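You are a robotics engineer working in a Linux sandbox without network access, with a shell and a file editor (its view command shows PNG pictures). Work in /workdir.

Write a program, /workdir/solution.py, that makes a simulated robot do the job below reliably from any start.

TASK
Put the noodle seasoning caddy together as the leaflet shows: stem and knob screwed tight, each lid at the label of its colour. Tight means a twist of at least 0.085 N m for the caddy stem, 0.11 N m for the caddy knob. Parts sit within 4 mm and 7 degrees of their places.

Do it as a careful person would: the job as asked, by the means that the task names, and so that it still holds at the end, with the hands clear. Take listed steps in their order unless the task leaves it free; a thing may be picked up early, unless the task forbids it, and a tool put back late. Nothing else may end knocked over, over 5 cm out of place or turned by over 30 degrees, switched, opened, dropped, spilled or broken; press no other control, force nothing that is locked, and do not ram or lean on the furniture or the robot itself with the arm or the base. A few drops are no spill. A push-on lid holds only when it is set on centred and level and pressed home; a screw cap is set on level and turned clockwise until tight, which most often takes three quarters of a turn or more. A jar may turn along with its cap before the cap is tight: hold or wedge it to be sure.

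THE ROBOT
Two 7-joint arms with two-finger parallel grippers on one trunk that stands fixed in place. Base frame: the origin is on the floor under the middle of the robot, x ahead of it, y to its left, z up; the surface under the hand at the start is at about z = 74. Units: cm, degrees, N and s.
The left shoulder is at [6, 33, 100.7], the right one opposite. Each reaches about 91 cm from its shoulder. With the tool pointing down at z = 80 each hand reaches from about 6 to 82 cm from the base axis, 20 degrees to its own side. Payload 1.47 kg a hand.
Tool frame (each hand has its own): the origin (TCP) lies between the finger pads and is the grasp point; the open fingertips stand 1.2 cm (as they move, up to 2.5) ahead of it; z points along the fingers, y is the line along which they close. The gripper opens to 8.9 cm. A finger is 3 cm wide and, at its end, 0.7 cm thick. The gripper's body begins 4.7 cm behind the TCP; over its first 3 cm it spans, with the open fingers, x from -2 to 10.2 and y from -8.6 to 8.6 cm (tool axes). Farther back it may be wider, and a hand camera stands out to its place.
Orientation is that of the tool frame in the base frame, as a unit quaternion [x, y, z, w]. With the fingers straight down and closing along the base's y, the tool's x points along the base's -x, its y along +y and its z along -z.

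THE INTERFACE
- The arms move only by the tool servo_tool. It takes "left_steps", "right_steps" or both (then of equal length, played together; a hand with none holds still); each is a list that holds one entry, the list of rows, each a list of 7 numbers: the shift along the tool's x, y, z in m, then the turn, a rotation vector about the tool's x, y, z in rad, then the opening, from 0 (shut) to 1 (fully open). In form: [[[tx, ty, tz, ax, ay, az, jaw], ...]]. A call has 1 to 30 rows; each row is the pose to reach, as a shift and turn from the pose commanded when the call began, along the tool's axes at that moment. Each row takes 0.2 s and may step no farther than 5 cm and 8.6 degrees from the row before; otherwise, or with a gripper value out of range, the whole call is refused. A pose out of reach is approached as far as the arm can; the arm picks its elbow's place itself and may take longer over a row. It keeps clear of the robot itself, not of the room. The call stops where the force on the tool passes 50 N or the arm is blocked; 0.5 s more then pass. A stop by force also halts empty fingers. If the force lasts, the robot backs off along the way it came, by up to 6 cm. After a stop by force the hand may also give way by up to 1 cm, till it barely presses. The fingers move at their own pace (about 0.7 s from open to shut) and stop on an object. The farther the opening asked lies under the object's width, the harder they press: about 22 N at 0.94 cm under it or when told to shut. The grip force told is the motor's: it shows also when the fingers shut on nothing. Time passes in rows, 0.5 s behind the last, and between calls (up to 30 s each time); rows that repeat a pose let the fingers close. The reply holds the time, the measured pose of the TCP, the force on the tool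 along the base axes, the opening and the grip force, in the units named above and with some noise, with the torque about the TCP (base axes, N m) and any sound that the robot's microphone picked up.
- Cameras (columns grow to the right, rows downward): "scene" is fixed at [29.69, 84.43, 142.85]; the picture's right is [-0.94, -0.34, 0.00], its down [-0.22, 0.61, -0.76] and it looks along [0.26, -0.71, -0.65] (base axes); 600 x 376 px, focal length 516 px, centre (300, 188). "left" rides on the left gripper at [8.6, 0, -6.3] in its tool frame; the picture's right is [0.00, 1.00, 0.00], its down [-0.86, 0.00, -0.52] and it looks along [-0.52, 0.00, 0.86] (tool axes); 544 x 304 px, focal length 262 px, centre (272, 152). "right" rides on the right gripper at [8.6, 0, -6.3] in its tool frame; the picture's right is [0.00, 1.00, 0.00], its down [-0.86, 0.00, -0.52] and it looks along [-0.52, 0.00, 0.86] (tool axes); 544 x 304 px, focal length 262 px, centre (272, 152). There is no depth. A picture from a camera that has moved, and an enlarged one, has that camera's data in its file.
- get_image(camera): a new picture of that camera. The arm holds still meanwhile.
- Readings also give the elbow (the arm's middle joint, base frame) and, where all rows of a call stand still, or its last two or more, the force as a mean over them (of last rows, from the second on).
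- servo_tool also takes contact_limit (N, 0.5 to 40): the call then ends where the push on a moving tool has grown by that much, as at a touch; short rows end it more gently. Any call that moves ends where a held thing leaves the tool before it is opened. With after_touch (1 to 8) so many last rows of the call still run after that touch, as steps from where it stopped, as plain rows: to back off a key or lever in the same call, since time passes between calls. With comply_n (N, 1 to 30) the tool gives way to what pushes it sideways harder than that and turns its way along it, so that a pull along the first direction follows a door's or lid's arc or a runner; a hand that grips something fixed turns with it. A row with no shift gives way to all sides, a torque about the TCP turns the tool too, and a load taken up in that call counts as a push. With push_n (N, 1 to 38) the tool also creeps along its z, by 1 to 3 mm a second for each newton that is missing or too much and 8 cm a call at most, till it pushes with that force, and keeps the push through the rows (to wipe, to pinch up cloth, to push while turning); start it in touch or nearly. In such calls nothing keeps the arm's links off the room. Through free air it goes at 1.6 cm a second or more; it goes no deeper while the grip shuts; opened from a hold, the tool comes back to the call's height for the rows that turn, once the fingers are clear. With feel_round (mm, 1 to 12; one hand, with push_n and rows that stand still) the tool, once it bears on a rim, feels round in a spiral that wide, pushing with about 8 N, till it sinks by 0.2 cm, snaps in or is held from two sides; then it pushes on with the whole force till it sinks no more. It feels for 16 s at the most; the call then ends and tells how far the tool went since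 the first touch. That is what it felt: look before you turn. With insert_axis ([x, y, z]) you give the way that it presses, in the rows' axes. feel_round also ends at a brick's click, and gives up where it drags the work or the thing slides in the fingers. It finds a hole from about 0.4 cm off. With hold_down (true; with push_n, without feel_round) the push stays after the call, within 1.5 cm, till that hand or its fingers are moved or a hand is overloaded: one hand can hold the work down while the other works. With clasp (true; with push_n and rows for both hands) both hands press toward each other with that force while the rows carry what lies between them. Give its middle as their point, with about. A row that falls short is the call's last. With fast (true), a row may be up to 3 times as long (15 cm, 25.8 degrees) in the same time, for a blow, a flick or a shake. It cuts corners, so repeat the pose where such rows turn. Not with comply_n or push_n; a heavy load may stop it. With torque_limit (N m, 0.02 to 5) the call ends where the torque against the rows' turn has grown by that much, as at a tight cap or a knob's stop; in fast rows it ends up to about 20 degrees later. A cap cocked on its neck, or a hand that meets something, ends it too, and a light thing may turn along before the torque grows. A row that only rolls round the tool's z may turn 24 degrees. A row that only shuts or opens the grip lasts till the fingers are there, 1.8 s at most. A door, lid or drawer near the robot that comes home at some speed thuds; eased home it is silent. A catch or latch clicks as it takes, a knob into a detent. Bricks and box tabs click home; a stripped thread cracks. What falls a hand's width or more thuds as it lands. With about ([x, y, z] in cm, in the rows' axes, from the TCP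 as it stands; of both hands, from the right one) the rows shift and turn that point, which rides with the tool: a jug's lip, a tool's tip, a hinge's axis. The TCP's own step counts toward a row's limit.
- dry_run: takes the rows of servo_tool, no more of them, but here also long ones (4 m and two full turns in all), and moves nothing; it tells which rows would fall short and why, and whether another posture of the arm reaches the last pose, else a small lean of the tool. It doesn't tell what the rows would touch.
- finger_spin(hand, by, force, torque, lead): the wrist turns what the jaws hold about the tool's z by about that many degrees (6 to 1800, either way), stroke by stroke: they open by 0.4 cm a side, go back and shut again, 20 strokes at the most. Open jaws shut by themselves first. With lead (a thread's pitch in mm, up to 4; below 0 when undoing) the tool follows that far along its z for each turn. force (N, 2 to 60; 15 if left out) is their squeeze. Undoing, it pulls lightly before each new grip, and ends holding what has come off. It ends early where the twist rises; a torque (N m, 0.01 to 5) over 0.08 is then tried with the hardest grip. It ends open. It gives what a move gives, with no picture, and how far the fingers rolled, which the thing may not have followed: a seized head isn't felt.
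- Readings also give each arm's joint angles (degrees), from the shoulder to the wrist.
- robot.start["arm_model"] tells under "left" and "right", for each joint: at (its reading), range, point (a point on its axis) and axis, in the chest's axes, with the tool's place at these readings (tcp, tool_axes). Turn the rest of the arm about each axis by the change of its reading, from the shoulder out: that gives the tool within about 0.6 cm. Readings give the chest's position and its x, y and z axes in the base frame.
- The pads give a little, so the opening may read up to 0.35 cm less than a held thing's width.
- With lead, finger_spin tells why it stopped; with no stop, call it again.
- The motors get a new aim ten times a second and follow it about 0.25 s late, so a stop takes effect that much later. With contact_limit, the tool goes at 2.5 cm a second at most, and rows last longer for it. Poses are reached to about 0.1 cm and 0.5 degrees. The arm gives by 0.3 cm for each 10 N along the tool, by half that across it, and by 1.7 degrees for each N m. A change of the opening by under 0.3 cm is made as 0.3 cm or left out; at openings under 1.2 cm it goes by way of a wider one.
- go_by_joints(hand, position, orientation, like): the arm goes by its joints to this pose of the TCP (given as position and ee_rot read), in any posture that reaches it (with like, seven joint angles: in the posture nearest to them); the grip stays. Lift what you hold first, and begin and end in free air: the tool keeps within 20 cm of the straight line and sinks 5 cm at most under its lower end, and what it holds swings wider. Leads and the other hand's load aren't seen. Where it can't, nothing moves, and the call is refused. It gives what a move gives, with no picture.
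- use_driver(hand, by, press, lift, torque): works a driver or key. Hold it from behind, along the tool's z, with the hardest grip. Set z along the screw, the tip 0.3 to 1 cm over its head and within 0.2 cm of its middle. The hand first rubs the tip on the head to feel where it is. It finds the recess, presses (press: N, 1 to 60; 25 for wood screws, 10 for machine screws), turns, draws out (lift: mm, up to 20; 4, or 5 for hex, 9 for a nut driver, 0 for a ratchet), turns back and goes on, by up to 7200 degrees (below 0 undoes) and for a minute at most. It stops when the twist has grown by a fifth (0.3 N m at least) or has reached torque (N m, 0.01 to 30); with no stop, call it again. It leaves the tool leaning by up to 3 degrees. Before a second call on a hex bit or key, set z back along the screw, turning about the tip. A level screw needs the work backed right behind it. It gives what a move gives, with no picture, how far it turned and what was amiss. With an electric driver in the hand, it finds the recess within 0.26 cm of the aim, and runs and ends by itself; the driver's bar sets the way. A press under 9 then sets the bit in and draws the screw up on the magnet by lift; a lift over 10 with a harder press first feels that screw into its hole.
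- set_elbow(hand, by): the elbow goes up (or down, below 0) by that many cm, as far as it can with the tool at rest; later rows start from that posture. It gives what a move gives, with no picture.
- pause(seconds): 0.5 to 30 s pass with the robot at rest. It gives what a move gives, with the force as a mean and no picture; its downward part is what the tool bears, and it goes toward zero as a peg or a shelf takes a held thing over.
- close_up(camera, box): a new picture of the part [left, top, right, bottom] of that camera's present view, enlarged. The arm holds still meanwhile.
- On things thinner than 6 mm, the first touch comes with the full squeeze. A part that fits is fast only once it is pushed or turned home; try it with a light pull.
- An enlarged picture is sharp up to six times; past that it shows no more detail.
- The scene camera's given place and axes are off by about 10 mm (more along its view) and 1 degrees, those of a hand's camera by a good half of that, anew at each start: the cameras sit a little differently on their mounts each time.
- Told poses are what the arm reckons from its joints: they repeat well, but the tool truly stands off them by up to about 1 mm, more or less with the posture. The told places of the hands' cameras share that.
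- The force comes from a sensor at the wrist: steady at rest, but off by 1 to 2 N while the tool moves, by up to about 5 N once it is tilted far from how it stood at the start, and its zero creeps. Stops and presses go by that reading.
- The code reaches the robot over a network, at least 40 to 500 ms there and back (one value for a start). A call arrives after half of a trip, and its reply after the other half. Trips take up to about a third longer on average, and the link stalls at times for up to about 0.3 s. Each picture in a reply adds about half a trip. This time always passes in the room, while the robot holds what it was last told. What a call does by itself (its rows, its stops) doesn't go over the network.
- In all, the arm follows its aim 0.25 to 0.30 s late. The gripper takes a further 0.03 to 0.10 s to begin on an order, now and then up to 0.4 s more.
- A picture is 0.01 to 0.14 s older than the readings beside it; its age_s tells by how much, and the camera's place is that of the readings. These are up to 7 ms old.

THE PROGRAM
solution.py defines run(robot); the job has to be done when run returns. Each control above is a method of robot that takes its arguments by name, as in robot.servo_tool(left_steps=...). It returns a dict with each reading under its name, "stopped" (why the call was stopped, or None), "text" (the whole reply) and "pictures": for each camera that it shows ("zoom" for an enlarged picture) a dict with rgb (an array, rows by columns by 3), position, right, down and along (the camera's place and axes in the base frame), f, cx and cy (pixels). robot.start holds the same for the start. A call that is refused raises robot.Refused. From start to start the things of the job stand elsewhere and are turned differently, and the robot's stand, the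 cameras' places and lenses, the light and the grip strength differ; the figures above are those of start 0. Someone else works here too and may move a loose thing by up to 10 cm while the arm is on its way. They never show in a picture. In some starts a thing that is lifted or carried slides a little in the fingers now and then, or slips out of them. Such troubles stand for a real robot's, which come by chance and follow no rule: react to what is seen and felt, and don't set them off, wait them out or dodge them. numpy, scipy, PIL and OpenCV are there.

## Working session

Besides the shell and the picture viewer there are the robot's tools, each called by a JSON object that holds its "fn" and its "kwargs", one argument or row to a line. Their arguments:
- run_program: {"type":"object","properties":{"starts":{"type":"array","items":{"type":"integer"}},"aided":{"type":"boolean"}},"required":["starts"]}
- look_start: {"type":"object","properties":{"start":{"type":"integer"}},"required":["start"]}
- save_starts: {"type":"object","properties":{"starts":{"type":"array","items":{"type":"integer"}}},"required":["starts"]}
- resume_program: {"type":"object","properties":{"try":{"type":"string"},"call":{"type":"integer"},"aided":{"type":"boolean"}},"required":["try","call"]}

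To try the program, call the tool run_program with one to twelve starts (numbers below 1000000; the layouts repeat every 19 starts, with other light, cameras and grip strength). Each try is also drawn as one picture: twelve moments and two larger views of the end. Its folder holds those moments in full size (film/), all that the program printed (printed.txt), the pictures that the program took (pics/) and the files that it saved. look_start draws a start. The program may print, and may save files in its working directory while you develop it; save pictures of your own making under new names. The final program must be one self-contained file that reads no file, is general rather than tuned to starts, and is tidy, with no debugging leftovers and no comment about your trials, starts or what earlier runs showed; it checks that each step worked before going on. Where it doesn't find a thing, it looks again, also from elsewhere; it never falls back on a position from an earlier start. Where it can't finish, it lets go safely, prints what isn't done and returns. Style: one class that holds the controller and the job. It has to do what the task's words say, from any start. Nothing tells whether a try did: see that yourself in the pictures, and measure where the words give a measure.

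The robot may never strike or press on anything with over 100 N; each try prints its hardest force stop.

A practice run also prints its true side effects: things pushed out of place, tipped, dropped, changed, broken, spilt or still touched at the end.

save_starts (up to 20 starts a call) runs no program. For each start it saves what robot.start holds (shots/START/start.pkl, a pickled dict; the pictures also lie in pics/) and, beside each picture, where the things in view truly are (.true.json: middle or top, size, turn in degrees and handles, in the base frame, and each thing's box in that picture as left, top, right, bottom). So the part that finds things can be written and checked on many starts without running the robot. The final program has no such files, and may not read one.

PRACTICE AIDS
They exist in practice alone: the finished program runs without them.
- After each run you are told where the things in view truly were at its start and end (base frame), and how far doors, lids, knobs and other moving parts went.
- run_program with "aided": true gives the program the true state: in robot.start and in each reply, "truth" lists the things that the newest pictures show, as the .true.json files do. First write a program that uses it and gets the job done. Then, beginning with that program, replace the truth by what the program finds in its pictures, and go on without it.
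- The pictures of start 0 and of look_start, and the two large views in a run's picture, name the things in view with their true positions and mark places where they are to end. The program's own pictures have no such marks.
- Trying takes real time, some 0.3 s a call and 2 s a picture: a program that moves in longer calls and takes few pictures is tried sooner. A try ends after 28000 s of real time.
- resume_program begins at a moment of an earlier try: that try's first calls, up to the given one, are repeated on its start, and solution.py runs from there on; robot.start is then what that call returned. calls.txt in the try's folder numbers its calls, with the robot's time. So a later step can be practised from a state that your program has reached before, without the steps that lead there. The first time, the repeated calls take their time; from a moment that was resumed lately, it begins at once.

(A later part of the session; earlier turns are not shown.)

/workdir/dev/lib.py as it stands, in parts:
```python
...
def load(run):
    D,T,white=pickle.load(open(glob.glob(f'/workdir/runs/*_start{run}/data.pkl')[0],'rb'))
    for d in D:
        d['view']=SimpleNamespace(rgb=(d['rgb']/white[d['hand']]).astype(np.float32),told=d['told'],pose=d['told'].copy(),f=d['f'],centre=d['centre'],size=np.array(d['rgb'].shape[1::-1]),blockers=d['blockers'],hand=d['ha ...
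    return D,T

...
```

{"fn": "run_program", "kwargs": {
  "starts": [143,144,145,146,147,148,149,150,151,152,153,154]
}}

```text
start 143: the program ran to its end; ended at 1349 s after 596 calls; force stops 0; side effects: none; picture: runs/036_start143/film.png
truly, at the start (base frame, cm): caddy tray middle [45.1, 25.2, 75.5], turned -89.0 degrees; seasoning pot middle [31.1, 48.7, 77.4], turned -11.0 degrees; red pot lid middle [41.8, -2.8, 74.8], turned -155.0 degrees; stopper spoon middle [25.9, 11.8, 74.9], turned 166.0 degrees; seasoning pot middle [55.6, 50.3, 77.4], turned 129.0 degrees; yellow pot lid middle [32.3, -0.6, 74.8], turned -51.0 degrees; stopper spoon middle [60.1, -10.5, 74.9], turned -5.0 degrees; seasoning pot middle [40.1, 42.8, 77.4], turned 24.0 degrees; blue pot lid middle [37.5, -11.9, 74.8], turned 53.0 degrees; stopper spoon middle [46.1, -15.5, 74.9], turned 154.0 degrees; seasoning pot middle [28.1, 28.1, 77.4], turned 28.0 degrees; green pot lid middle [43.5, 7.2, 74.8], turned 59.0 degrees; stopper spoon middle [24.1, -3.7, 74.9], turned 137.0 degrees; caddy stem middle [56.6, 8.4, 80.3], turned -92.0 degrees; caddy knob middle [55.3, 42.1, 75.7], turned 158.0 degrees; spoon block middle [52.4, -12.1, 77.9], turned -99.0 degrees
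truly, at the end (base frame, cm): caddy tray middle [45.0, 25.2, 75.5], turned -91.0 degrees; seasoning pot middle [49.5, 29.4, 79.0], turned -2.0 degrees; red pot lid middle [40.9, 29.5, 82.5], turned 104.0 degrees; stopper spoon middle [49.4, 29.4, 80.8], turned -98.0 degrees; seasoning pot middle [49.2, 20.9, 79.0], turned 87.0 degrees; yellow pot lid middle [40.7, 21.0, 82.5], turned -151.0 degrees; stopper spoon middle [40.7, 21.0, 80.8], turned 177.0 degrees; seasoning pot middle [40.9, 29.5, 79.0], turned 133.0 degrees; blue pot lid middle [49.5, 29.4, 82.5], turned 142.0 degrees; stopper spoon middle [41.0, 29.5, 80.8], turned -8.0 degrees; seasoning pot middle [40.6, 20.9, 79.0], turned -93.0 degrees; green pot lid middle [49.2, 21.0, 82.5], turned -28.0 degrees; stopper spoon middle [49.2, 21.0, 80.8], turned -107.0 degrees; caddy stem middle [45.0, 25.2, 81.9], turned 38.0 degrees; caddy knob middle [45.0, 25.2, 88.9], turned -177.0 degrees
The caddy is put together.

start 144: the program ran to its end; ended at 1377 s after 578 calls; force stops 0; side effects: none; picture: runs/036_start144/film.png
truly, at the start (base frame, cm): caddy tray middle [54.2, 28.1, 75.5], turned -3.0 degrees; seasoning pot middle [67.1, 44.8, 77.4], turned -118.0 degrees; red pot lid middle [59.1, -9.1, 74.8], turned 59.0 degrees; stopper spoon middle [77.1, 1.2, 74.9], turned -3.0 degrees; seasoning pot middle [54.8, 45.8, 77.4], turned -43.0 degrees; yellow pot lid middle [47.8, 11.2, 74.8], turned -113.0 degrees; stopper spoon middle [62.7, -9.3, 75.2], turned 168.0 degrees; seasoning pot middle [69.3, 54.1, 77.4], turned -52.0 degrees; blue pot lid middle [47.3, -9.7, 74.8], turned -102.0 degrees; stopper spoon middle [67.0, 10.8, 74.9], turned 134.0 degrees;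 seasoning pot middle [44.2, 47.4, 77.4], turned 170.0 degrees; green pot lid middle [57.6, 6.4, 74.8], turned -129.0 degrees; stopper spoon middle [73.7, 15.9, 75.2], turned -16.0 degrees; caddy stem middle [65.0, 2.5, 80.3], turned -107.0 degrees; caddy knob middle [70.6, 30.9, 75.7], turned 32.0 degrees; spoon block middle [72.5, -14.5, 77.9], turned -91.0 degrees
truly, at the end (base frame, cm): caddy tray middle [54.3, 28.1, 75.5], turned -10.0 degrees; seasoning pot middle [50.8, 33.1, 79.0], turned 53.0 degrees; red pot lid middle [49.4, 24.6, 82.5], turned -41.0 degrees; stopper spoon middle [49.4, 24.6, 80.8], turned 180.0 degrees; seasoning pot middle [57.8, 23.1, 79.0], turned -142.0 degrees; yellow pot lid middle [57.8, 23.2, 82.5], turned -132.0 degrees; stopper spoon middle [59.4, 31.7, 80.8], turned 170.0 degrees; seasoning pot middle [49.3, 24.6, 79.0], turned -131.0 degrees; blue pot lid middle [50.9, 33.2, 82.5], turned 69.0 degrees; stopper spoon middle [57.8, 23.2, 80.8], turned -125.0 degrees; seasoning pot middle [59.3, 31.6, 79.0], turned 160.0 degrees; green pot lid middle [59.4, 31.6, 82.5], turned -81.0 degrees; stopper spoon middle [50.9, 33.2, 80.8], turned -113.0 degrees; caddy stem middle [54.3, 28.1, 81.9], turned 29.0 degrees; caddy knob middle [54.3, 28.1, 88.9], turned 134.0 degrees
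The caddy is put together.

start 145: the program ran to its end; ended at 1524 s after 631 calls; force stops 0; side effects: none; picture: runs/036_start145/film.png
truly, at the start (base frame, cm): caddy tray middle [56.6, 26.2, 75.5], turned -93.0 degrees; seasoning pot middle [57.1, 42.4, 77.4], turned 75.0 degrees; red pot lid middle [59.9, 0.1, 74.8], turned 100.0 degrees; stopper spoon middle [63.9, 6.5, 75.2], turned -175.0 degrees; seasoning pot middle [71.1, 50.7, 77.4], turned -35.0 degrees; yellow pot lid middle [44.4, 7.9, 74.8], turned -99.0 degrees; stopper spoon middle [67.5, -12.8, 74.9], turned -165.0 degrees; seasoning pot middle [41.1, 25.3, 77.4], turned 160.0 degrees; blue pot lid middle [46.3, -3.7, 74.8], turned 177.0 degrees; stopper spoon middle [54.4, -9.4, 74.9], turned 144.0 degrees; seasoning pot middle [56.3, 56.1, 77.4], turned 84.0 degrees; green pot lid middle [55.5, 10.6, 74.8], turned -152.0 degrees; stopper spoon middle [72.6, 6.3, 75.2], turned -95.0 degrees; caddy stem middle [74.8, 10.2, 80.3], turned -116.0 degrees; caddy knob middle [73.9, 31.6, 75.7], turned 65.0 degrees; leaflet middle [90.6, 20.9, 87.3], turned -95.0 degrees
truly, at the end (base frame, cm): caddy tray middle [56.4, 26.3, 75.5], turned -96.0 degrees; seasoning pot middle [60.3, 21.6, 79.0], turned 39.0 degrees; red pot lid middle [52.6, 31.0, 82.5], turned 24.0 degrees; stopper spoon middle [51.7, 22.7, 80.8], turned 67.0 degrees; seasoning pot middle [52.6, 31.0, 79.0], turned -11.0 degrees; yellow pot lid middle [51.7, 22.6, 82.5], turned 176.0 degrees; stopper spoon middle [52.6, 30.9, 80.8], turned -41.0 degrees; seasoning pot middle [51.7, 22.5, 79.0], turned 23.0 degrees; blue pot lid middle [61.1, 30.1, 82.5], turned -129.0 degrees; stopper spoon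 middle [60.3, 21.7, 80.8], turned -166.0 degrees; seasoning pot middle [61.1, 30.1, 79.0], turned 97.0 degrees; green pot lid middle [60.3, 21.6, 82.5], turned -179.0 degrees; stopper spoon middle [61.1, 30.1, 80.8], turned 21.0 degrees; caddy stem middle [56.4, 26.3, 81.9], turned 28.0 degrees; caddy knob middle [56.4, 26.3, 88.9], turned 168.0 degrees
The caddy is put together.

start 146: the program ran to its end; ended at 1437 s after 608 calls; force stops 0; side effects: none; picture: runs/036_start146/film.png
truly, at the start (base frame, cm): caddy tray middle [50.4, 27.8, 75.5], turned -3.0 degrees; seasoning pot middle [43.5, 45.4, 77.4], turned 46.0 degrees; red pot lid middle [47.4, 0.6, 74.8], turned -143.0 degrees; stopper spoon middle [45.3, -16.4, 74.9], turned 7.0 degrees; seasoning pot middle [34.4, 34.5, 77.4], turned 105.0 degrees; yellow pot lid middle [34.8, 5.7, 74.8], turned 173.0 degrees; stopper spoon middle [51.5, -16.8, 74.9], turned -118.0 degrees; seasoning pot middle [32.4, 45.0, 77.4], turned 24.0 degrees; blue pot lid middle [36.8, -12.7, 74.8], turned 18.0 degrees; stopper spoon middle [65.8, -12.1, 74.9], turned 169.0 degrees; seasoning pot middle [51.6, 57.4, 77.4], turned -174.0 degrees; green pot lid middle [44.7, 10.7, 74.8], turned 26.0 degrees; stopper spoon middle [67.9, 0.5, 74.9], turned -83.0 degrees; caddy stem middle [66.1, 16.4, 80.3], turned -118.0 degrees; caddy knob middle [64.8, 33.3, 75.7], turned 12.0 degrees; spoon block middle [57.3, -6.6, 77.9], turned -100.0 degrees
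truly, at the end (base frame, cm): caddy tray middle [50.4, 27.8, 75.5], turned -9.0 degrees; seasoning pot middle [53.9, 22.9, 79.0], turned -3.0 degrees; red pot lid middle [45.5, 24.4, 82.5], turned -42.0 degrees; stopper spoon middle [55.4, 31.2, 80.8], turned -38.0 degrees; seasoning pot middle [46.9, 32.8, 79.0], turned -112.0 degrees; yellow pot lid middle [54.0, 22.9, 82.5], turned 164.0 degrees; stopper spoon middle [54.0, 22.9, 80.8], turned -161.0 degrees; seasoning pot middle [45.5, 24.3, 79.0], turned -136.0 degrees; blue pot lid middle [46.9, 32.7, 82.5], turned -172.0 degrees; stopper spoon middle [45.5, 24.4, 80.8], turned -171.0 degrees; seasoning pot middle [55.3, 31.2, 79.0], turned -174.0 degrees; green pot lid middle [55.3, 31.2, 82.5], turned 87.0 degrees; stopper spoon middle [46.9, 32.7, 80.8], turned -30.0 degrees; caddy stem middle [50.4, 27.8, 81.9], turned 8.0 degrees; caddy knob middle [50.4, 27.8, 88.9], turned 137.0 degrees
Setback: the fingers missed the pot
The caddy is put together.

start 147: the program ran to its end; ended at 1541 s after 649 calls; force stops 0; side effects: none; picture: runs/036_start147/film.png
truly, at the start (base frame, cm): caddy tray middle [53.6, 9.5, 75.5], turned 110.0 degrees; seasoning pot middle [33.9, 4.7, 77.4], turned -16.0 degrees; red pot lid middle [49.2, -17.8, 74.8], turned 70.0 degrees; stopper spoon middle [33.1, -24.8, 74.9], turned 143.0 degrees; seasoning pot middle [44.0, 28.8, 77.4], turned 84.0 degrees; yellow pot lid middle [31.7, -4.6, 74.8], turned 146.0 degrees; stopper spoon middle [68.0, -32.7, 74.9], turned -171.0 degrees; seasoning pot middle [66.4, 43.0, 77.4], turned -100.0 degrees; blue pot lid middle [30.9, -14.7, 74.8], turned 120.0 degrees; stopper spoon middle [69.1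, -24.9, 74.9], turned 12.0 degrees; seasoning pot middle [42.4, 38.0, 77.4], turned -129.0 degrees; green pot lid middle [49.7, -7.3, 74.8], turned 76.0 degrees; stopper spoon middle [53.0, -31.5, 74.9], turned -168.0 degrees; caddy stem middle [60.1, -6.9, 80.3], turned -79.0 degrees; caddy knob middle [63.5, 32.5, 75.7], turned -8.0 degrees; spoon block middle [59.5, -20.5, 77.9], turned -90.0 degrees
truly, at the end (base frame, cm): caddy tray middle [53.5, 9.9, 75.5], turned 109.0 degrees; seasoning pot middle [59.0, 7.2, 79.0], turned -117.0 degrees; red pot lid middle [59.1, 7.2, 82.5], turned -161.0 degrees; stopper spoon middle [59.0, 7.2, 80.8], turned -72.0 degrees; seasoning pot middle [56.1, 15.2, 79.0], turned 153.0 degrees; yellow pot lid middle [56.1, 15.2, 82.5], turned -95.0 degrees; stopper spoon middle [56.2, 15.1, 80.8], turned -58.0 degrees; seasoning pot middle [48.0, 12.5, 79.0], turned 88.0 degrees; blue pot lid middle [51.0, 4.3, 82.5], turned 69.0 degrees; stopper spoon middle [51.0, 4.3, 80.8], turned -131.0 degrees; seasoning pot middle [50.9, 4.3, 79.0], turned 110.0 degrees; green pot lid middle [48.1, 12.5, 82.5], turned 104.0 degrees; stopper spoon middle [48.1, 12.5, 80.8], turned -13.0 degrees; caddy stem middle [53.5, 9.9, 81.9], turned 39.0 degrees; caddy knob middle [53.5, 9.9, 88.9], turned 74.0 degrees
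The caddy is put together.

start 148: the program ran to its end; ended at 1583 s after 643 calls; force stops 0; side effects: none; picture: runs/036_start148/film.png
truly, at the start (base frame, cm): caddy tray middle [59.2, 14.8, 75.5], turned -109.0 degrees; seasoning pot middle [44.0, 34.3, 77.4], turned 160.0 degrees; red pot lid middle [53.0, -15.6, 74.8], turned -14.0 degrees; stopper spoon middle [69.3, -21.6, 75.2], turned 47.0 degrees; seasoning pot middle [43.2, 47.7, 77.4], turned -25.0 degrees; yellow pot lid middle [35.5, -1.2, 74.8], turned 122.0 degrees; stopper spoon middle [42.0, -5.9, 74.9], turned 131.0 degrees; seasoning pot middle [38.6, 16.9, 77.4], turned -40.0 degrees; blue pot lid middle [37.8, -18.2, 74.8], turned 132.0 degrees; stopper spoon middle [43.4, 6.9, 74.9], turned -127.0 degrees; seasoning pot middle [53.4, 39.1, 77.4], turned 74.0 degrees; green pot lid middle [51.2, -2.3, 74.8], turned -171.0 degrees; stopper spoon middle [50.6, -7.8, 75.6], turned -9.0 degrees; caddy stem middle [70.8, -0.8, 80.3], turned -119.0 degrees; caddy knob middle [63.5, 33.1, 75.7], turned -176.0 degrees; spoon block middle [62.6, -15.8, 77.9], turned -90.0 degrees
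truly, at the end (base frame, cm): caddy tray middle [59.2, 14.8, 75.5], turned -111.0 degrees; seasoning pot middle [53.7, 12.4, 79.0], turned 0.0 degrees; red pot lid middle [56.8, 20.3, 82.5], turned -35.0 degrees; stopper spoon middle [56.8, 20.3, 80.8], turned -50.0 degrees; seasoning pot middle [64.9, 17.3, 79.0], turned -16.0 degrees; yellow pot lid middle [53.8, 12.4, 82.5], turned 20.0 degrees; stopper spoon middle [53.8, 12.5, 80.8], turned 168.0 degrees; seasoning pot middle [56.8, 20.4, 79.0], turned 58.0 degrees; blue pot lid middle [64.8, 17.3, 82.5], turned 122.0 degrees; seasoning pot middle [61.7, 9.2, 79.0], turned -7.0 degrees; green pot lid middle [61.7, 9.2, 82.5], turned 148.0 degrees; stopper spoon middle [64.8, 17.2, 80.8], turned -45.0 degrees; caddy stem middle [59.2, 14.8, 81.9], turned 11.0 degrees; caddy knob middle [59.2, 14.8, 88.9], turned -76.0 degrees
Setback: the pot has left the fingers
The caddy is put together.

start 149: the program ran to its end; ended at 1402 s after 627 calls; force stops 0; side effects: none; picture: runs/036_start149/film.png
truly, at the start (base frame, cm): caddy tray middle [41.1, 22.1, 75.5], turned 176.0 degrees; seasoning pot middle [57.3, 23.7, 77.4], turned -136.0 degrees; red pot lid middle [43.0, -3.8, 74.8], turned -9.0 degrees; stopper spoon middle [58.0, 8.3, 74.9], turned 82.0 degrees; seasoning pot middle [52.9, 42.3, 77.4], turned 7.0 degrees; yellow pot lid middle [38.1, 4.7, 74.8], turned -74.0 degrees; stopper spoon middle [27.2, 0.6, 74.9], turned -176.0 degrees; seasoning pot middle [35.5, 40.0, 77.4], turned -128.0 degrees; blue pot lid middle [43.1, -16.3, 74.8], turned 45.0 degrees; stopper spoon middle [59.8, -12.0, 74.9], turned -7.0 degrees; seasoning pot middle [29.5, 49.5,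 77.4], turned -171.0 degrees; green pot lid middle [47.5, 5.2, 74.8], turned 104.0 degrees; stopper spoon middle [53.2, -4.8, 74.9], turned -94.0 degrees; caddy stem middle [54.5, 3.9, 80.3], turned -95.0 degrees; caddy knob middle [57.7, 31.2, 75.7], turned -89.0 degrees; spoon block middle [52.5, -15.6, 77.9], turned -88.0 degrees
truly, at the end (base frame, cm): caddy tray middle [41.1, 22.1, 75.5], turned 172.0 degrees; seasoning pot middle [37.5, 26.9, 79.0], turned 17.0 degrees; red pot lid middle [46.0, 25.7, 82.5], turned 14.0 degrees; stopper spoon middle [46.0, 25.7, 80.8], turned -107.0 degrees; seasoning pot middle [44.8, 17.2, 79.0], turned -31.0 degrees; yellow pot lid middle [37.5, 26.8, 82.5], turned 87.0 degrees; stopper spoon middle [44.8, 17.2, 80.8], turned -118.0 degrees; seasoning pot middle [46.0, 25.7, 79.0], turned -106.0 degrees; blue pot lid middle [44.8, 17.2, 82.5], turned 147.0 degrees; stopper spoon middle [36.4, 18.6, 80.8], turned 177.0 degrees; seasoning pot middle [36.3, 18.4, 79.0], turned 22.0 degrees; green pot lid middle [36.4, 18.5, 82.5], turned 180.0 degrees; stopper spoon middle [37.5, 26.8, 80.8], turned -24.0 degrees; caddy stem middle [41.1, 22.1, 81.9], turned 17.0 degrees; caddy knob middle [41.1, 22.1, 88.9], turned -63.0 degrees; spoon block middle [52.5, -15.6, 77.9], turned -88.0 degrees
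Setback: the right hand has no free way
The caddy is put together.

start 150: the program ran to its end; ended at 1342 s after 595 calls; force stops 0; side effects: none; picture: runs/036_start150/film.png
truly, at the start (base frame, cm): caddy tray middle [58.1, 27.9, 75.5], turned -92.0 degrees; seasoning pot middle [76.7, 34.0, 77.4], turned 2.0 degrees; red pot lid middle [55.6, -2.1, 74.8], turned -14.0 degrees; stopper spoon middle [79.0, -7.0, 74.9], turned -86.0 degrees; seasoning pot middle [42.2, 59.8, 77.4], turned 90.0 degrees; yellow pot lid middle [47.7, 9.6, 74.8], turned -58.0 degrees; stopper spoon middle [71.4, 23.3, 74.9], turned -149.0 degrees; seasoning pot middle [63.3, 62.5, 77.4], turned 172.0 degrees; blue pot lid middle [51.8, -16.8, 74.8], turned 167.0 degrees; stopper spoon middle [78.3, -2.6, 74.9], turned 64.0 degrees; seasoning pot middle [74.3, 44.0, 77.4], turned 66.0 degrees; green pot lid middle [62.4, 8.9, 74.8], turned -82.0 degrees; stopper spoon middle [73.4, 18.5, 74.9], turned -61.0 degrees; caddy stem middle [70.0, 10.7, 80.3], turned -112.0 degrees; caddy knob middle [66.4, 43.7, 75.7], turned 96.0 degrees; spoon block middle [69.5, -5.5, 77.9], turned -90.0 degrees
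truly, at the end (base frame, cm): caddy tray middle [57.9, 27.9, 75.5], turned -95.0 degrees; seasoning pot middle [54.1, 32.6, 79.0], turned 27.0 degrees; red pot lid middle [54.1, 32.5, 82.5], turned 30.0 degrees; stopper spoon middle [53.4, 24.0, 80.8], turned -179.0 degrees; seasoning pot middle [61.9, 23.2, 79.0], turned 26.0 degrees; yellow pot lid middle [53.4, 23.9, 82.5], turned -162.0 degrees; stopper spoon middle [62.7, 31.7, 80.8], turned -22.0 degrees; seasoning pot middle [62.6, 31.8, 79.0], turned -113.0 degrees; blue pot lid middle [62.7, 31.8, 82.5], turned -117.0 degrees; stopper spoon middle [54.1, 32.5, 80.8], turned -38.0 degrees; seasoning pot middle [53.3, 23.9, 79.0], turned -168.0 degrees; green pot lid middle [62.0, 23.2, 82.5], turned -117.0 degrees; stopper spoon middle [62.0, 23.2, 80.8], turned -149.0 degrees; caddy stem middle [57.9, 27.9, 81.9], turned 18.0 degrees; caddy knob middle [57.9, 27.9, 88.9], turned -168.0 degrees
The caddy is put together.

start 151: the program ran to its end; ended at 1428 s after 621 calls; force stops 0; side effects: none; picture: runs/036_start151/film.png
truly, at the start (base frame, cm): caddy tray middle [50.4, 14.0, 75.5], turned -91.0 degrees; seasoning pot middle [51.2, 46.4, 77.4], turned -179.0 degrees; red pot lid middle [48.4, -19.3, 74.8], turned 30.0 degrees; stopper spoon middle [37.2, -13.9, 74.9], turned -58.0 degrees; seasoning pot middle [46.4, 30.5, 77.4], turned 25.0 degrees; yellow pot lid middle [39.1, -2.0, 74.8], turned 155.0 degrees; seasoning pot middle [59.0, 34.6, 77.4], turned 35.0 degrees; blue pot lid middle [38.1, -23.9, 74.8], turned 28.0 degrees; stopper spoon middle [67.9, 0.4, 74.9], turned -154.0 degrees; seasoning pot middle [69.5, 36.8, 77.4], turned 80.0 degrees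; green pot lid middle [49.4, -6.3, 74.8], turned 163.0 degrees; stopper spoon middle [60.0, -35.4, 74.9], turned 95.0 degrees; caddy stem middle [55.6, -13.5, 80.3], turned -109.0 degrees; caddy knob middle [69.5, 27.3, 75.7], turned -72.0 degrees; spoon block middle [64.5, -20.5, 77.9], turned -90.0 degrees; leaflet middle [87.9, 4.6, 87.3], turned -80.0 degrees
truly, at the end (base frame, cm): caddy tray middle [50.5, 13.4, 75.5], turned -101.0 degrees; seasoning pot middle [54.0, 8.3, 79.0], turned 130.0 degrees; red pot lid middle [47.2, 18.5, 82.5], turned 130.0 degrees; stopper spoon middle [55.6, 16.9, 80.8], turned -39.0 degrees; seasoning pot middle [55.6, 16.8, 79.0], turned 65.0 degrees; yellow pot lid middle [45.6, 10.1, 82.5], turned 64.0 degrees; stopper spoon middle [47.2, 18.5, 80.8], turned -19.0 degrees; seasoning pot middle [45.6, 10.1, 79.0], turned -82.0 degrees; blue pot lid middle [55.6, 16.9, 82.5], turned 41.0 degrees; stopper spoon middle [54.0, 8.4, 80.8], turned -126.0 degrees; seasoning pot middle [47.2, 18.4, 79.0], turned -172.0 degrees; green pot lid middle [54.0, 8.4, 82.5], turned 162.0 degrees; stopper spoon middle [45.6, 10.1, 80.8], turned 167.0 degrees; caddy stem middle [50.5, 13.4, 81.9], turned 24.0 degrees; caddy knob middle [50.5, 13.4, 88.9], turned 57.0 degrees
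The caddy is put together.

start 152: the program ran to its end; ended at 2609 s after 1285 calls; force stops 0; side effects: none; picture: runs/036_start152/film.png
truly, at the start (base frame, cm): caddy tray middle [52.8, 23.7, 75.5], turned -165.0 degrees; seasoning pot middle [63.7, 40.8, 77.4], turned -61.0 degrees; red pot lid middle [57.6, -9.1, 74.8], turned 119.0 degrees; stopper spoon middle [72.8, 13.1, 74.9], turned 19.0 degrees; seasoning pot middle [72.5, 50.1, 77.4], turned -77.0 degrees; yellow pot lid middle [45.2, 4.9, 74.8], turned 140.0 degrees; stopper spoon middle [44.3, -2.2, 74.9], turned -6.0 degrees; seasoning pot middle [42.4, 40.8, 77.4], turned 139.0 degrees; blue pot lid middle [46.4, -18.7, 74.8], turned 74.0 degrees; stopper spoon middle [72.2, 19.7, 74.9], turned -90.0 degrees; seasoning pot middle [54.7, 43.1, 77.4], turned 101.0 degrees; green pot lid middle [55.5, 5.8, 74.8], turned 83.0 degrees; stopper spoon middle [76.9, -7.8, 74.9], turned -6.0 degrees; caddy stem middle [68.3, 7.4, 80.3], turned -99.0 degrees; caddy knob middle [71.6, 33.6, 75.7], turned -127.0 degrees; spoon block middle [69.5, -10.5, 77.9], turned -90.0 degrees
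truly, at the end (base frame, cm): caddy tray middle [52.4, 23.7, 75.5], turned -172.0 degrees; seasoning pot middle [47.7, 27.3, 79.0], turned -52.0 degrees; red pot lid middle [56.1, 28.5, 82.5], turned -143.0 degrees; stopper spoon middle [49.0, 18.7, 80.8], turned 177.0 degrees; seasoning pot middle [48.9, 18.7, 79.0], turned -138.0 degrees; yellow pot lid middle [47.7, 27.2, 82.5], turned 38.0 degrees; stopper spoon middle [57.5, 20.1, 80.8], turned -6.0 degrees; seasoning pot middle [56.2, 28.5, 79.0], turned 176.0 degrees; blue pot lid middle [57.5, 20.0, 82.5], turned 102.0 degrees; stopper spoon middle [56.1, 28.5, 80.8], turned -58.0 degrees; seasoning pot middle [57.4, 20.0, 79.0], turned 59.0 degrees; green pot lid middle [48.9, 18.7, 82.5], turned -23.0 degrees; stopper spoon middle [47.7, 27.2, 80.8], turned 10.0 degrees; caddy stem middle [52.4, 23.7, 81.9], turned 10.0 degrees; caddy knob middle [52.4, 23.7, 88.9], turned 4.0 degrees
Setback: the fingers missed the knob
Setback: the pot has left the fingers
Setback: the spoon has left the fingers
Setback: the spoon isn't where it seemed to be
Setback: the spoon isn't where it seemed to be
Setback: the spoon isn't where it seemed to be
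Setback: the spoon isn't where it seemed to be
Setback: the spoon isn't where it seemed to be
Setback: the spoon isn't where it seemed to be
Setback: the spoon has left the fingers
The caddy is put together.

start 153: the program ran to its end; ended at 1528 s after 707 calls; force stops 0; side effects: none; picture: runs/036_start153/film.png
truly, at the start (base frame, cm): caddy tray middle [57.3, 26.2, 75.5], turned -92.0 degrees; seasoning pot middle [56.6, 43.8, 77.4], turned -10.0 degrees; red pot lid middle [58.6, 0.5, 74.8], turned 142.0 degrees; stopper spoon middle [78.6, -2.9, 74.9], turned 20.0 degrees; seasoning pot middle [41.5, 28.3, 77.4], turned -124.0 degrees; yellow pot lid middle [41.1, 13.5, 74.8], turned -37.0 degrees; stopper spoon middle [66.4, 4.9, 74.9], turned 95.0 degrees; seasoning pot middle [47.3, 47.3, 77.4], turned 83.0 degrees; blue pot lid middle [44.7, 4.7, 74.8], turned -89.0 degrees; stopper spoon middle [77.8, -8.8, 74.9], turned 40.0 degrees; seasoning pot middle [65.0, 57.3, 77.4], turned 112.0 degrees; green pot lid middle [56.8, 8.9, 74.8], turned -93.0 degrees; stopper spoon middle [67.7, -21.0, 74.9], turned -175.0 degrees; caddy stem middle [66.1, 13.1, 80.3], turned -103.0 degrees; caddy knob middle [72.5, 38.8, 75.7], turned -85.0 degrees; spoon block middle [69.5, -5.5, 77.9], turned -90.0 degrees
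truly, at the end (base frame, cm): caddy tray middle [57.1, 26.5, 75.5], turned -97.0 degrees; seasoning pot middle [62.0, 30.2, 79.0], turned -1.0 degrees; red pot lid middle [53.5, 31.3, 82.5], turned -135.0 degrees; stopper spoon middle [53.5, 31.3, 80.8], turned -23.0 degrees; seasoning pot middle [52.4, 22.8, 79.0], turned 109.0 degrees; yellow pot lid middle [52.3, 22.9, 82.5], turned 27.0 degrees; stopper spoon middle [62.0, 30.1, 80.8], turned -20.0 degrees; seasoning pot middle [61.0, 21.7, 79.0], turned 36.0 degrees; blue pot lid middle [62.0, 30.2, 82.5], turned -16.0 degrees; stopper spoon middle [52.3, 22.8, 80.8], turned -153.0 degrees; seasoning pot middle [53.4, 31.3, 79.0], turned -86.0 degrees; green pot lid middle [61.0, 21.7, 82.5], turned -100.0 degrees; stopper spoon middle [61.1, 21.7, 80.8], turned -169.0 degrees; caddy stem middle [57.1, 26.5, 81.9], turned 10.0 degrees; caddy knob middle [57.1, 26.5, 88.9], turned 4.0 degrees
Setback: the fingers met something on their way to the pot
The caddy is put together.

start 154: the program ran to its end; ended at 1436 s after 634 calls; force stops 0; side effects: none; picture: runs/036_start154/film.png
truly, at the start (base frame, cm): caddy tray middle [43.4, 19.4, 75.5], turned -94.0 degrees; seasoning pot middle [39.0, 38.5, 77.4], turned -133.0 degrees; red pot lid middle [42.3, -9.5, 74.8], turned 97.0 degrees; stopper spoon middle [60.0, 15.9, 74.9], turned 1.0 degrees; seasoning pot middle [26.0, 28.9, 77.4], turned -84.0 degrees; yellow pot lid middle [27.5, -0.7, 74.8], turned 170.0 degrees; stopper spoon middle [50.8, -23.5, 74.9], turned 37.0 degrees; seasoning pot middle [47.7, 51.1, 77.4], turned 165.0 degrees; blue pot lid middle [32.4, -10.3, 74.8], turned -30.0 degrees; stopper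 spoon middle [59.5, -3.2, 74.9], turned 4.0 degrees; seasoning pot middle [58.7, 53.4, 77.4], turned -133.0 degrees; green pot lid middle [41.5, 0.4, 74.8], turned -13.0 degrees; stopper spoon middle [44.5, -18.6, 75.2], turned -65.0 degrees; caddy stem middle [48.4, 0.6, 80.3], turned -98.0 degrees; caddy knob middle [55.6, 37.2, 75.7], turned 167.0 degrees; spoon block middle [54.5, -10.5, 77.9], turned -90.0 degrees
truly, at the end (base frame, cm): caddy tray middle [43.3, 19.4, 75.5], turned -94.0 degrees; seasoning pot middle [38.8, 15.4, 79.0], turned 83.0 degrees; red pot lid middle [39.3, 24.0, 82.5], turned 164.0 degrees; stopper spoon middle [47.4, 14.9, 80.8], turned -117.0 degrees; seasoning pot middle [47.4, 14.9, 79.0], turned -94.0 degrees; yellow pot lid middle [38.9, 15.4, 82.5], turned 96.0 degrees; stopper spoon middle [47.9, 23.3, 80.8], turned -114.0 degrees; seasoning pot middle [39.4, 24.0, 79.0], turned -128.0 degrees; blue pot lid middle [47.9, 23.3, 82.5], turned 67.0 degrees; stopper spoon middle [39.3, 24.0, 80.8], turned -30.0 degrees; seasoning pot middle [47.9, 23.4, 79.0], turned -116.0 degrees; green pot lid middle [47.4, 14.9, 82.5], turned -6.0 degrees; stopper spoon middle [38.9, 15.5, 80.8], turned -71.0 degrees; caddy stem middle [43.3, 19.4, 81.9], turned 29.0 degrees; caddy knob middle [43.3, 19.4, 88.9], turned -111.0 degrees
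Setback: the fingers missed the pot
The caddy is put together.
```

```bash
cd /workdir && cmp solution.py dev/final_new.py && echo "solution.py is the version tried"; ls runs/036_start148 runs/036_start148/film runs/035_start137; ls runs/036_start148/pics | tail -8; wc -l runs/035_start137/log.txt; head -c 900 runs/035_start137/log.txt
```

```text
solution.py is the version tried
runs/035_start137:
calls.txt
data.pkl
film
film.png
log.txt
pics
printed.txt
solution.py

runs/036_start148:
calls.txt
film
film.png
pics
printed.txt
solution.py

runs/036_start148/film:
00_0s.png
01_34s.png
02_91s.png
03_130s.png
04_195s.png
05_307s.png
06_421s.png
07_795s.png
08_934s.png
09_1098s.png
10_1353s.png
11_1583s.png
695_left.json
695_left.png
697_left.json
697_left.png
699_left.json
699_left.png
701_left.json
701_left.png
30 runs/035_start137/log.txt
[1210]   tray [0, 7] True 0.79 (array([48.85, 18.78]), np.float64(78.8), array([ 0.15, -0.02,  0.  ]))
[1210] recognise [0, 7] missing [] tray(49,19) leaflet(79,9) block(65,-15) red(55,-20) yellow(44,-1) blue(44,-11) spoon(67,12) spoon(61,10) spoon(37,-19) spoon(36,-13)
[1258]   tray [8, 15] True 0.83 (array([48.86, 18.76]), np.float64(78.8), array([ 0.16, -0.04,  0.  ]))
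[1258] recognise [8, 15] missing ['green'] tray(49,19) leaflet(79,9) block(65,-15) red(55,-20) yellow(44,-1) blue(44,-11) spoon(67,12) spoon(37,-19) spoon(61,10) spoon(36,-13)
[1290]   tray [8, 15, 22] True 0.81 (array([48.82, 18.74]), np.float64(78.8), array([ 0.12, -0.06,  0.  ]))
[1290] recognise [8, 15, 22] missing ['green'] tray(49,19) leaflet(79,9) block(65,-15) red(55,-20) yellow(44,-1) blue(44,-11) spoon(67,12) spoon(37,-19) spoon(61,10) spoon(36,-13)
[1326]   tray [8, 15, 22, 29] True 0.83 (array([48.85, 18.79]
```

View /workdir/runs/036_start148/film.png

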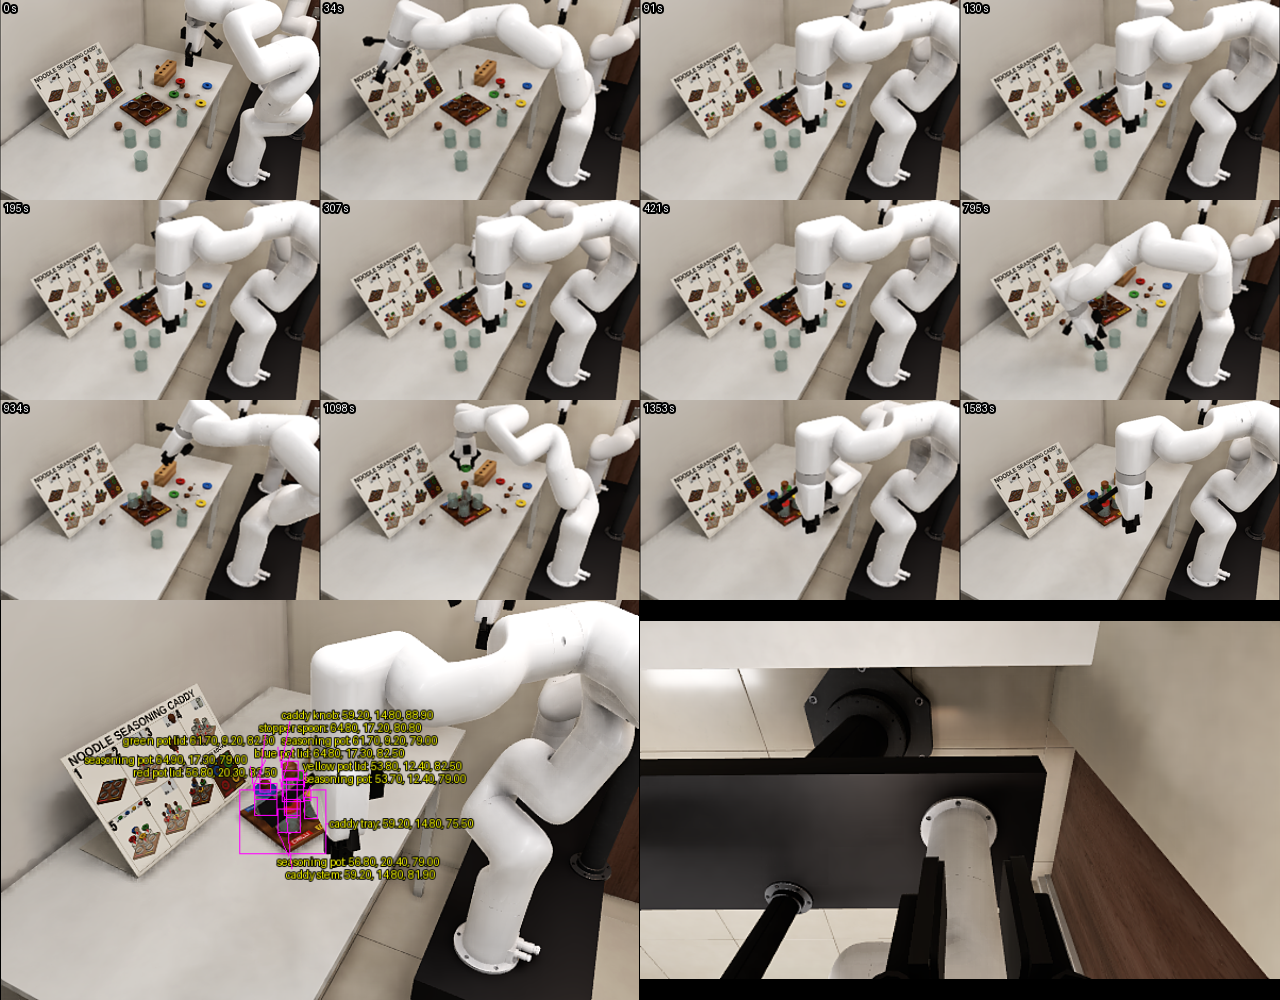

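View /workdir/runs/036_start152/film.png

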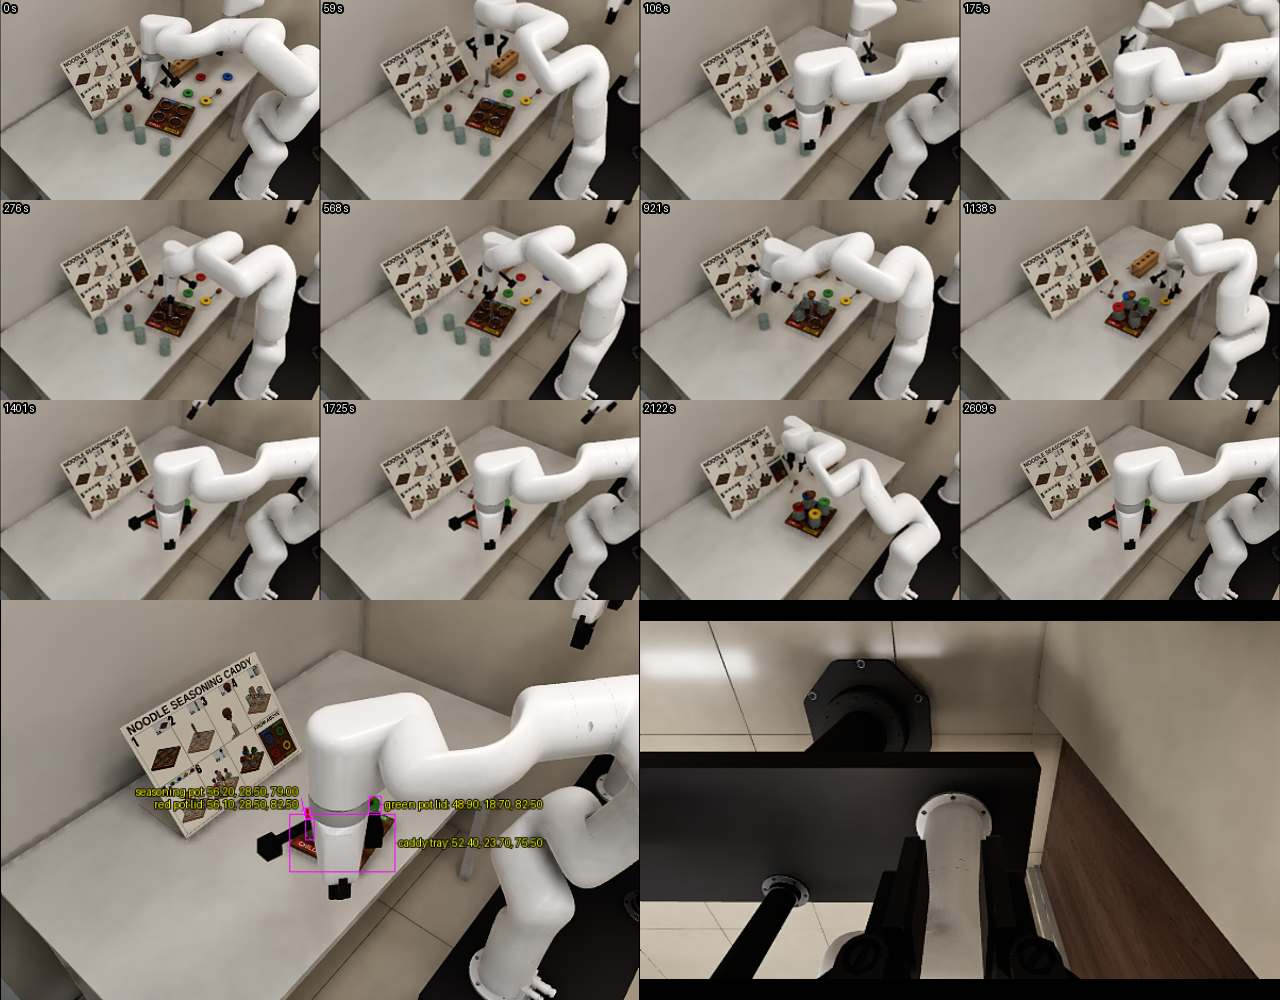

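```bash
cd /workdir && cat > dev/t54.py <<'E'
import glob,json,cv2,numpy as np
T={143:(45,25.2),144:(54.3,28.1),145:(56.4,26.3),146:(50.4,27.8),147:(53.5,9.9),148:(59.2,14.8),149:(41.1,22.1),150:(57.9,27.9),151:(50.5,13.4),152:(52.4,23.7),153:(57.1,26.5),154:(43.3,19.4)}
ims=[]
for s,(x,y) in T.items():
    c=[]
    for f in sorted(glob.glob(f'runs/036_start{s}/pics/*.json'),key=lambda f:int(f.split('/')[-1].split('_')[0]))[-8:]:
        j=json.load(open(f));j=j.get('camera',j) if isinstance(j.get('camera'),dict) else j
        d=np.array([x,y,80.])-j['position'];z=d@j['along'];u=j['cx']+j['f']*(d@j['right'])/z;v=j['cy']+j['f']*(d@j['down'])/z
        r=12.5*j['f']/z
        if r<u<544-r and r*.8<v<304-r*.8:c.append((np.hypot(*d[:2])/-d[2],f,u,v,r))
    _,f,u,v,r=min(c)
    im=cv2.resize(cv2.getRectSubPix(cv2.imread(f[:-4]+'png'),(int(2*r),int(2*r)),(u,v)),(380,380),interpolation=cv2.INTER_CUBIC)
    cv2.putText(im,str(s),(4,20),0,.7,(0,0,255),2);ims.append(im)
cv2.imwrite('v/end.png',np.vstack([np.hstack(ims[i:i+4]) for i in (0,4,8)]))
E
python dev/t54.py; cat runs/036_start1*/printed.txt | sort | uniq -c
```

```text
      1 Setback: the fingers met something on their way to the pot
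      1 Setback: the fingers missed the knob
      2 Setback: the fingers missed the pot
      2 Setback: the pot has left the fingers
      1 Setback: the right hand has no free way
      2 Setback: the spoon has left the fingers
      6 Setback: the spoon isn't where it seemed to be
     12 The caddy is put together.
```

View /workdir/v/end.png

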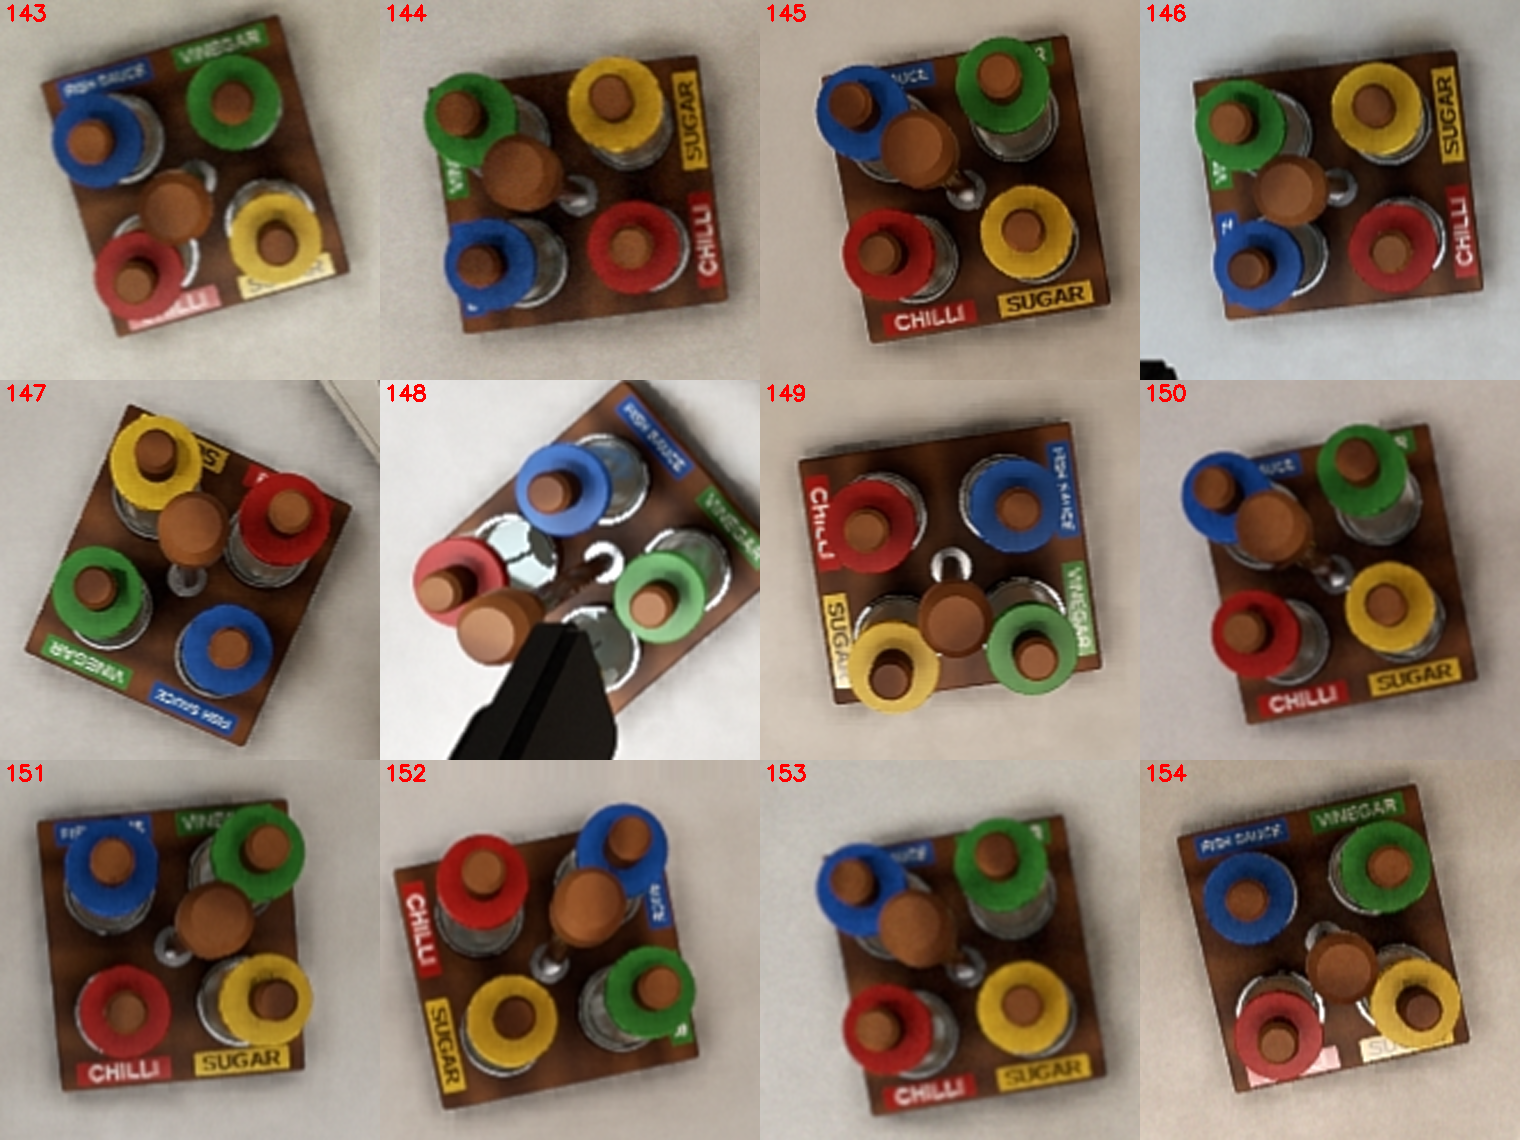

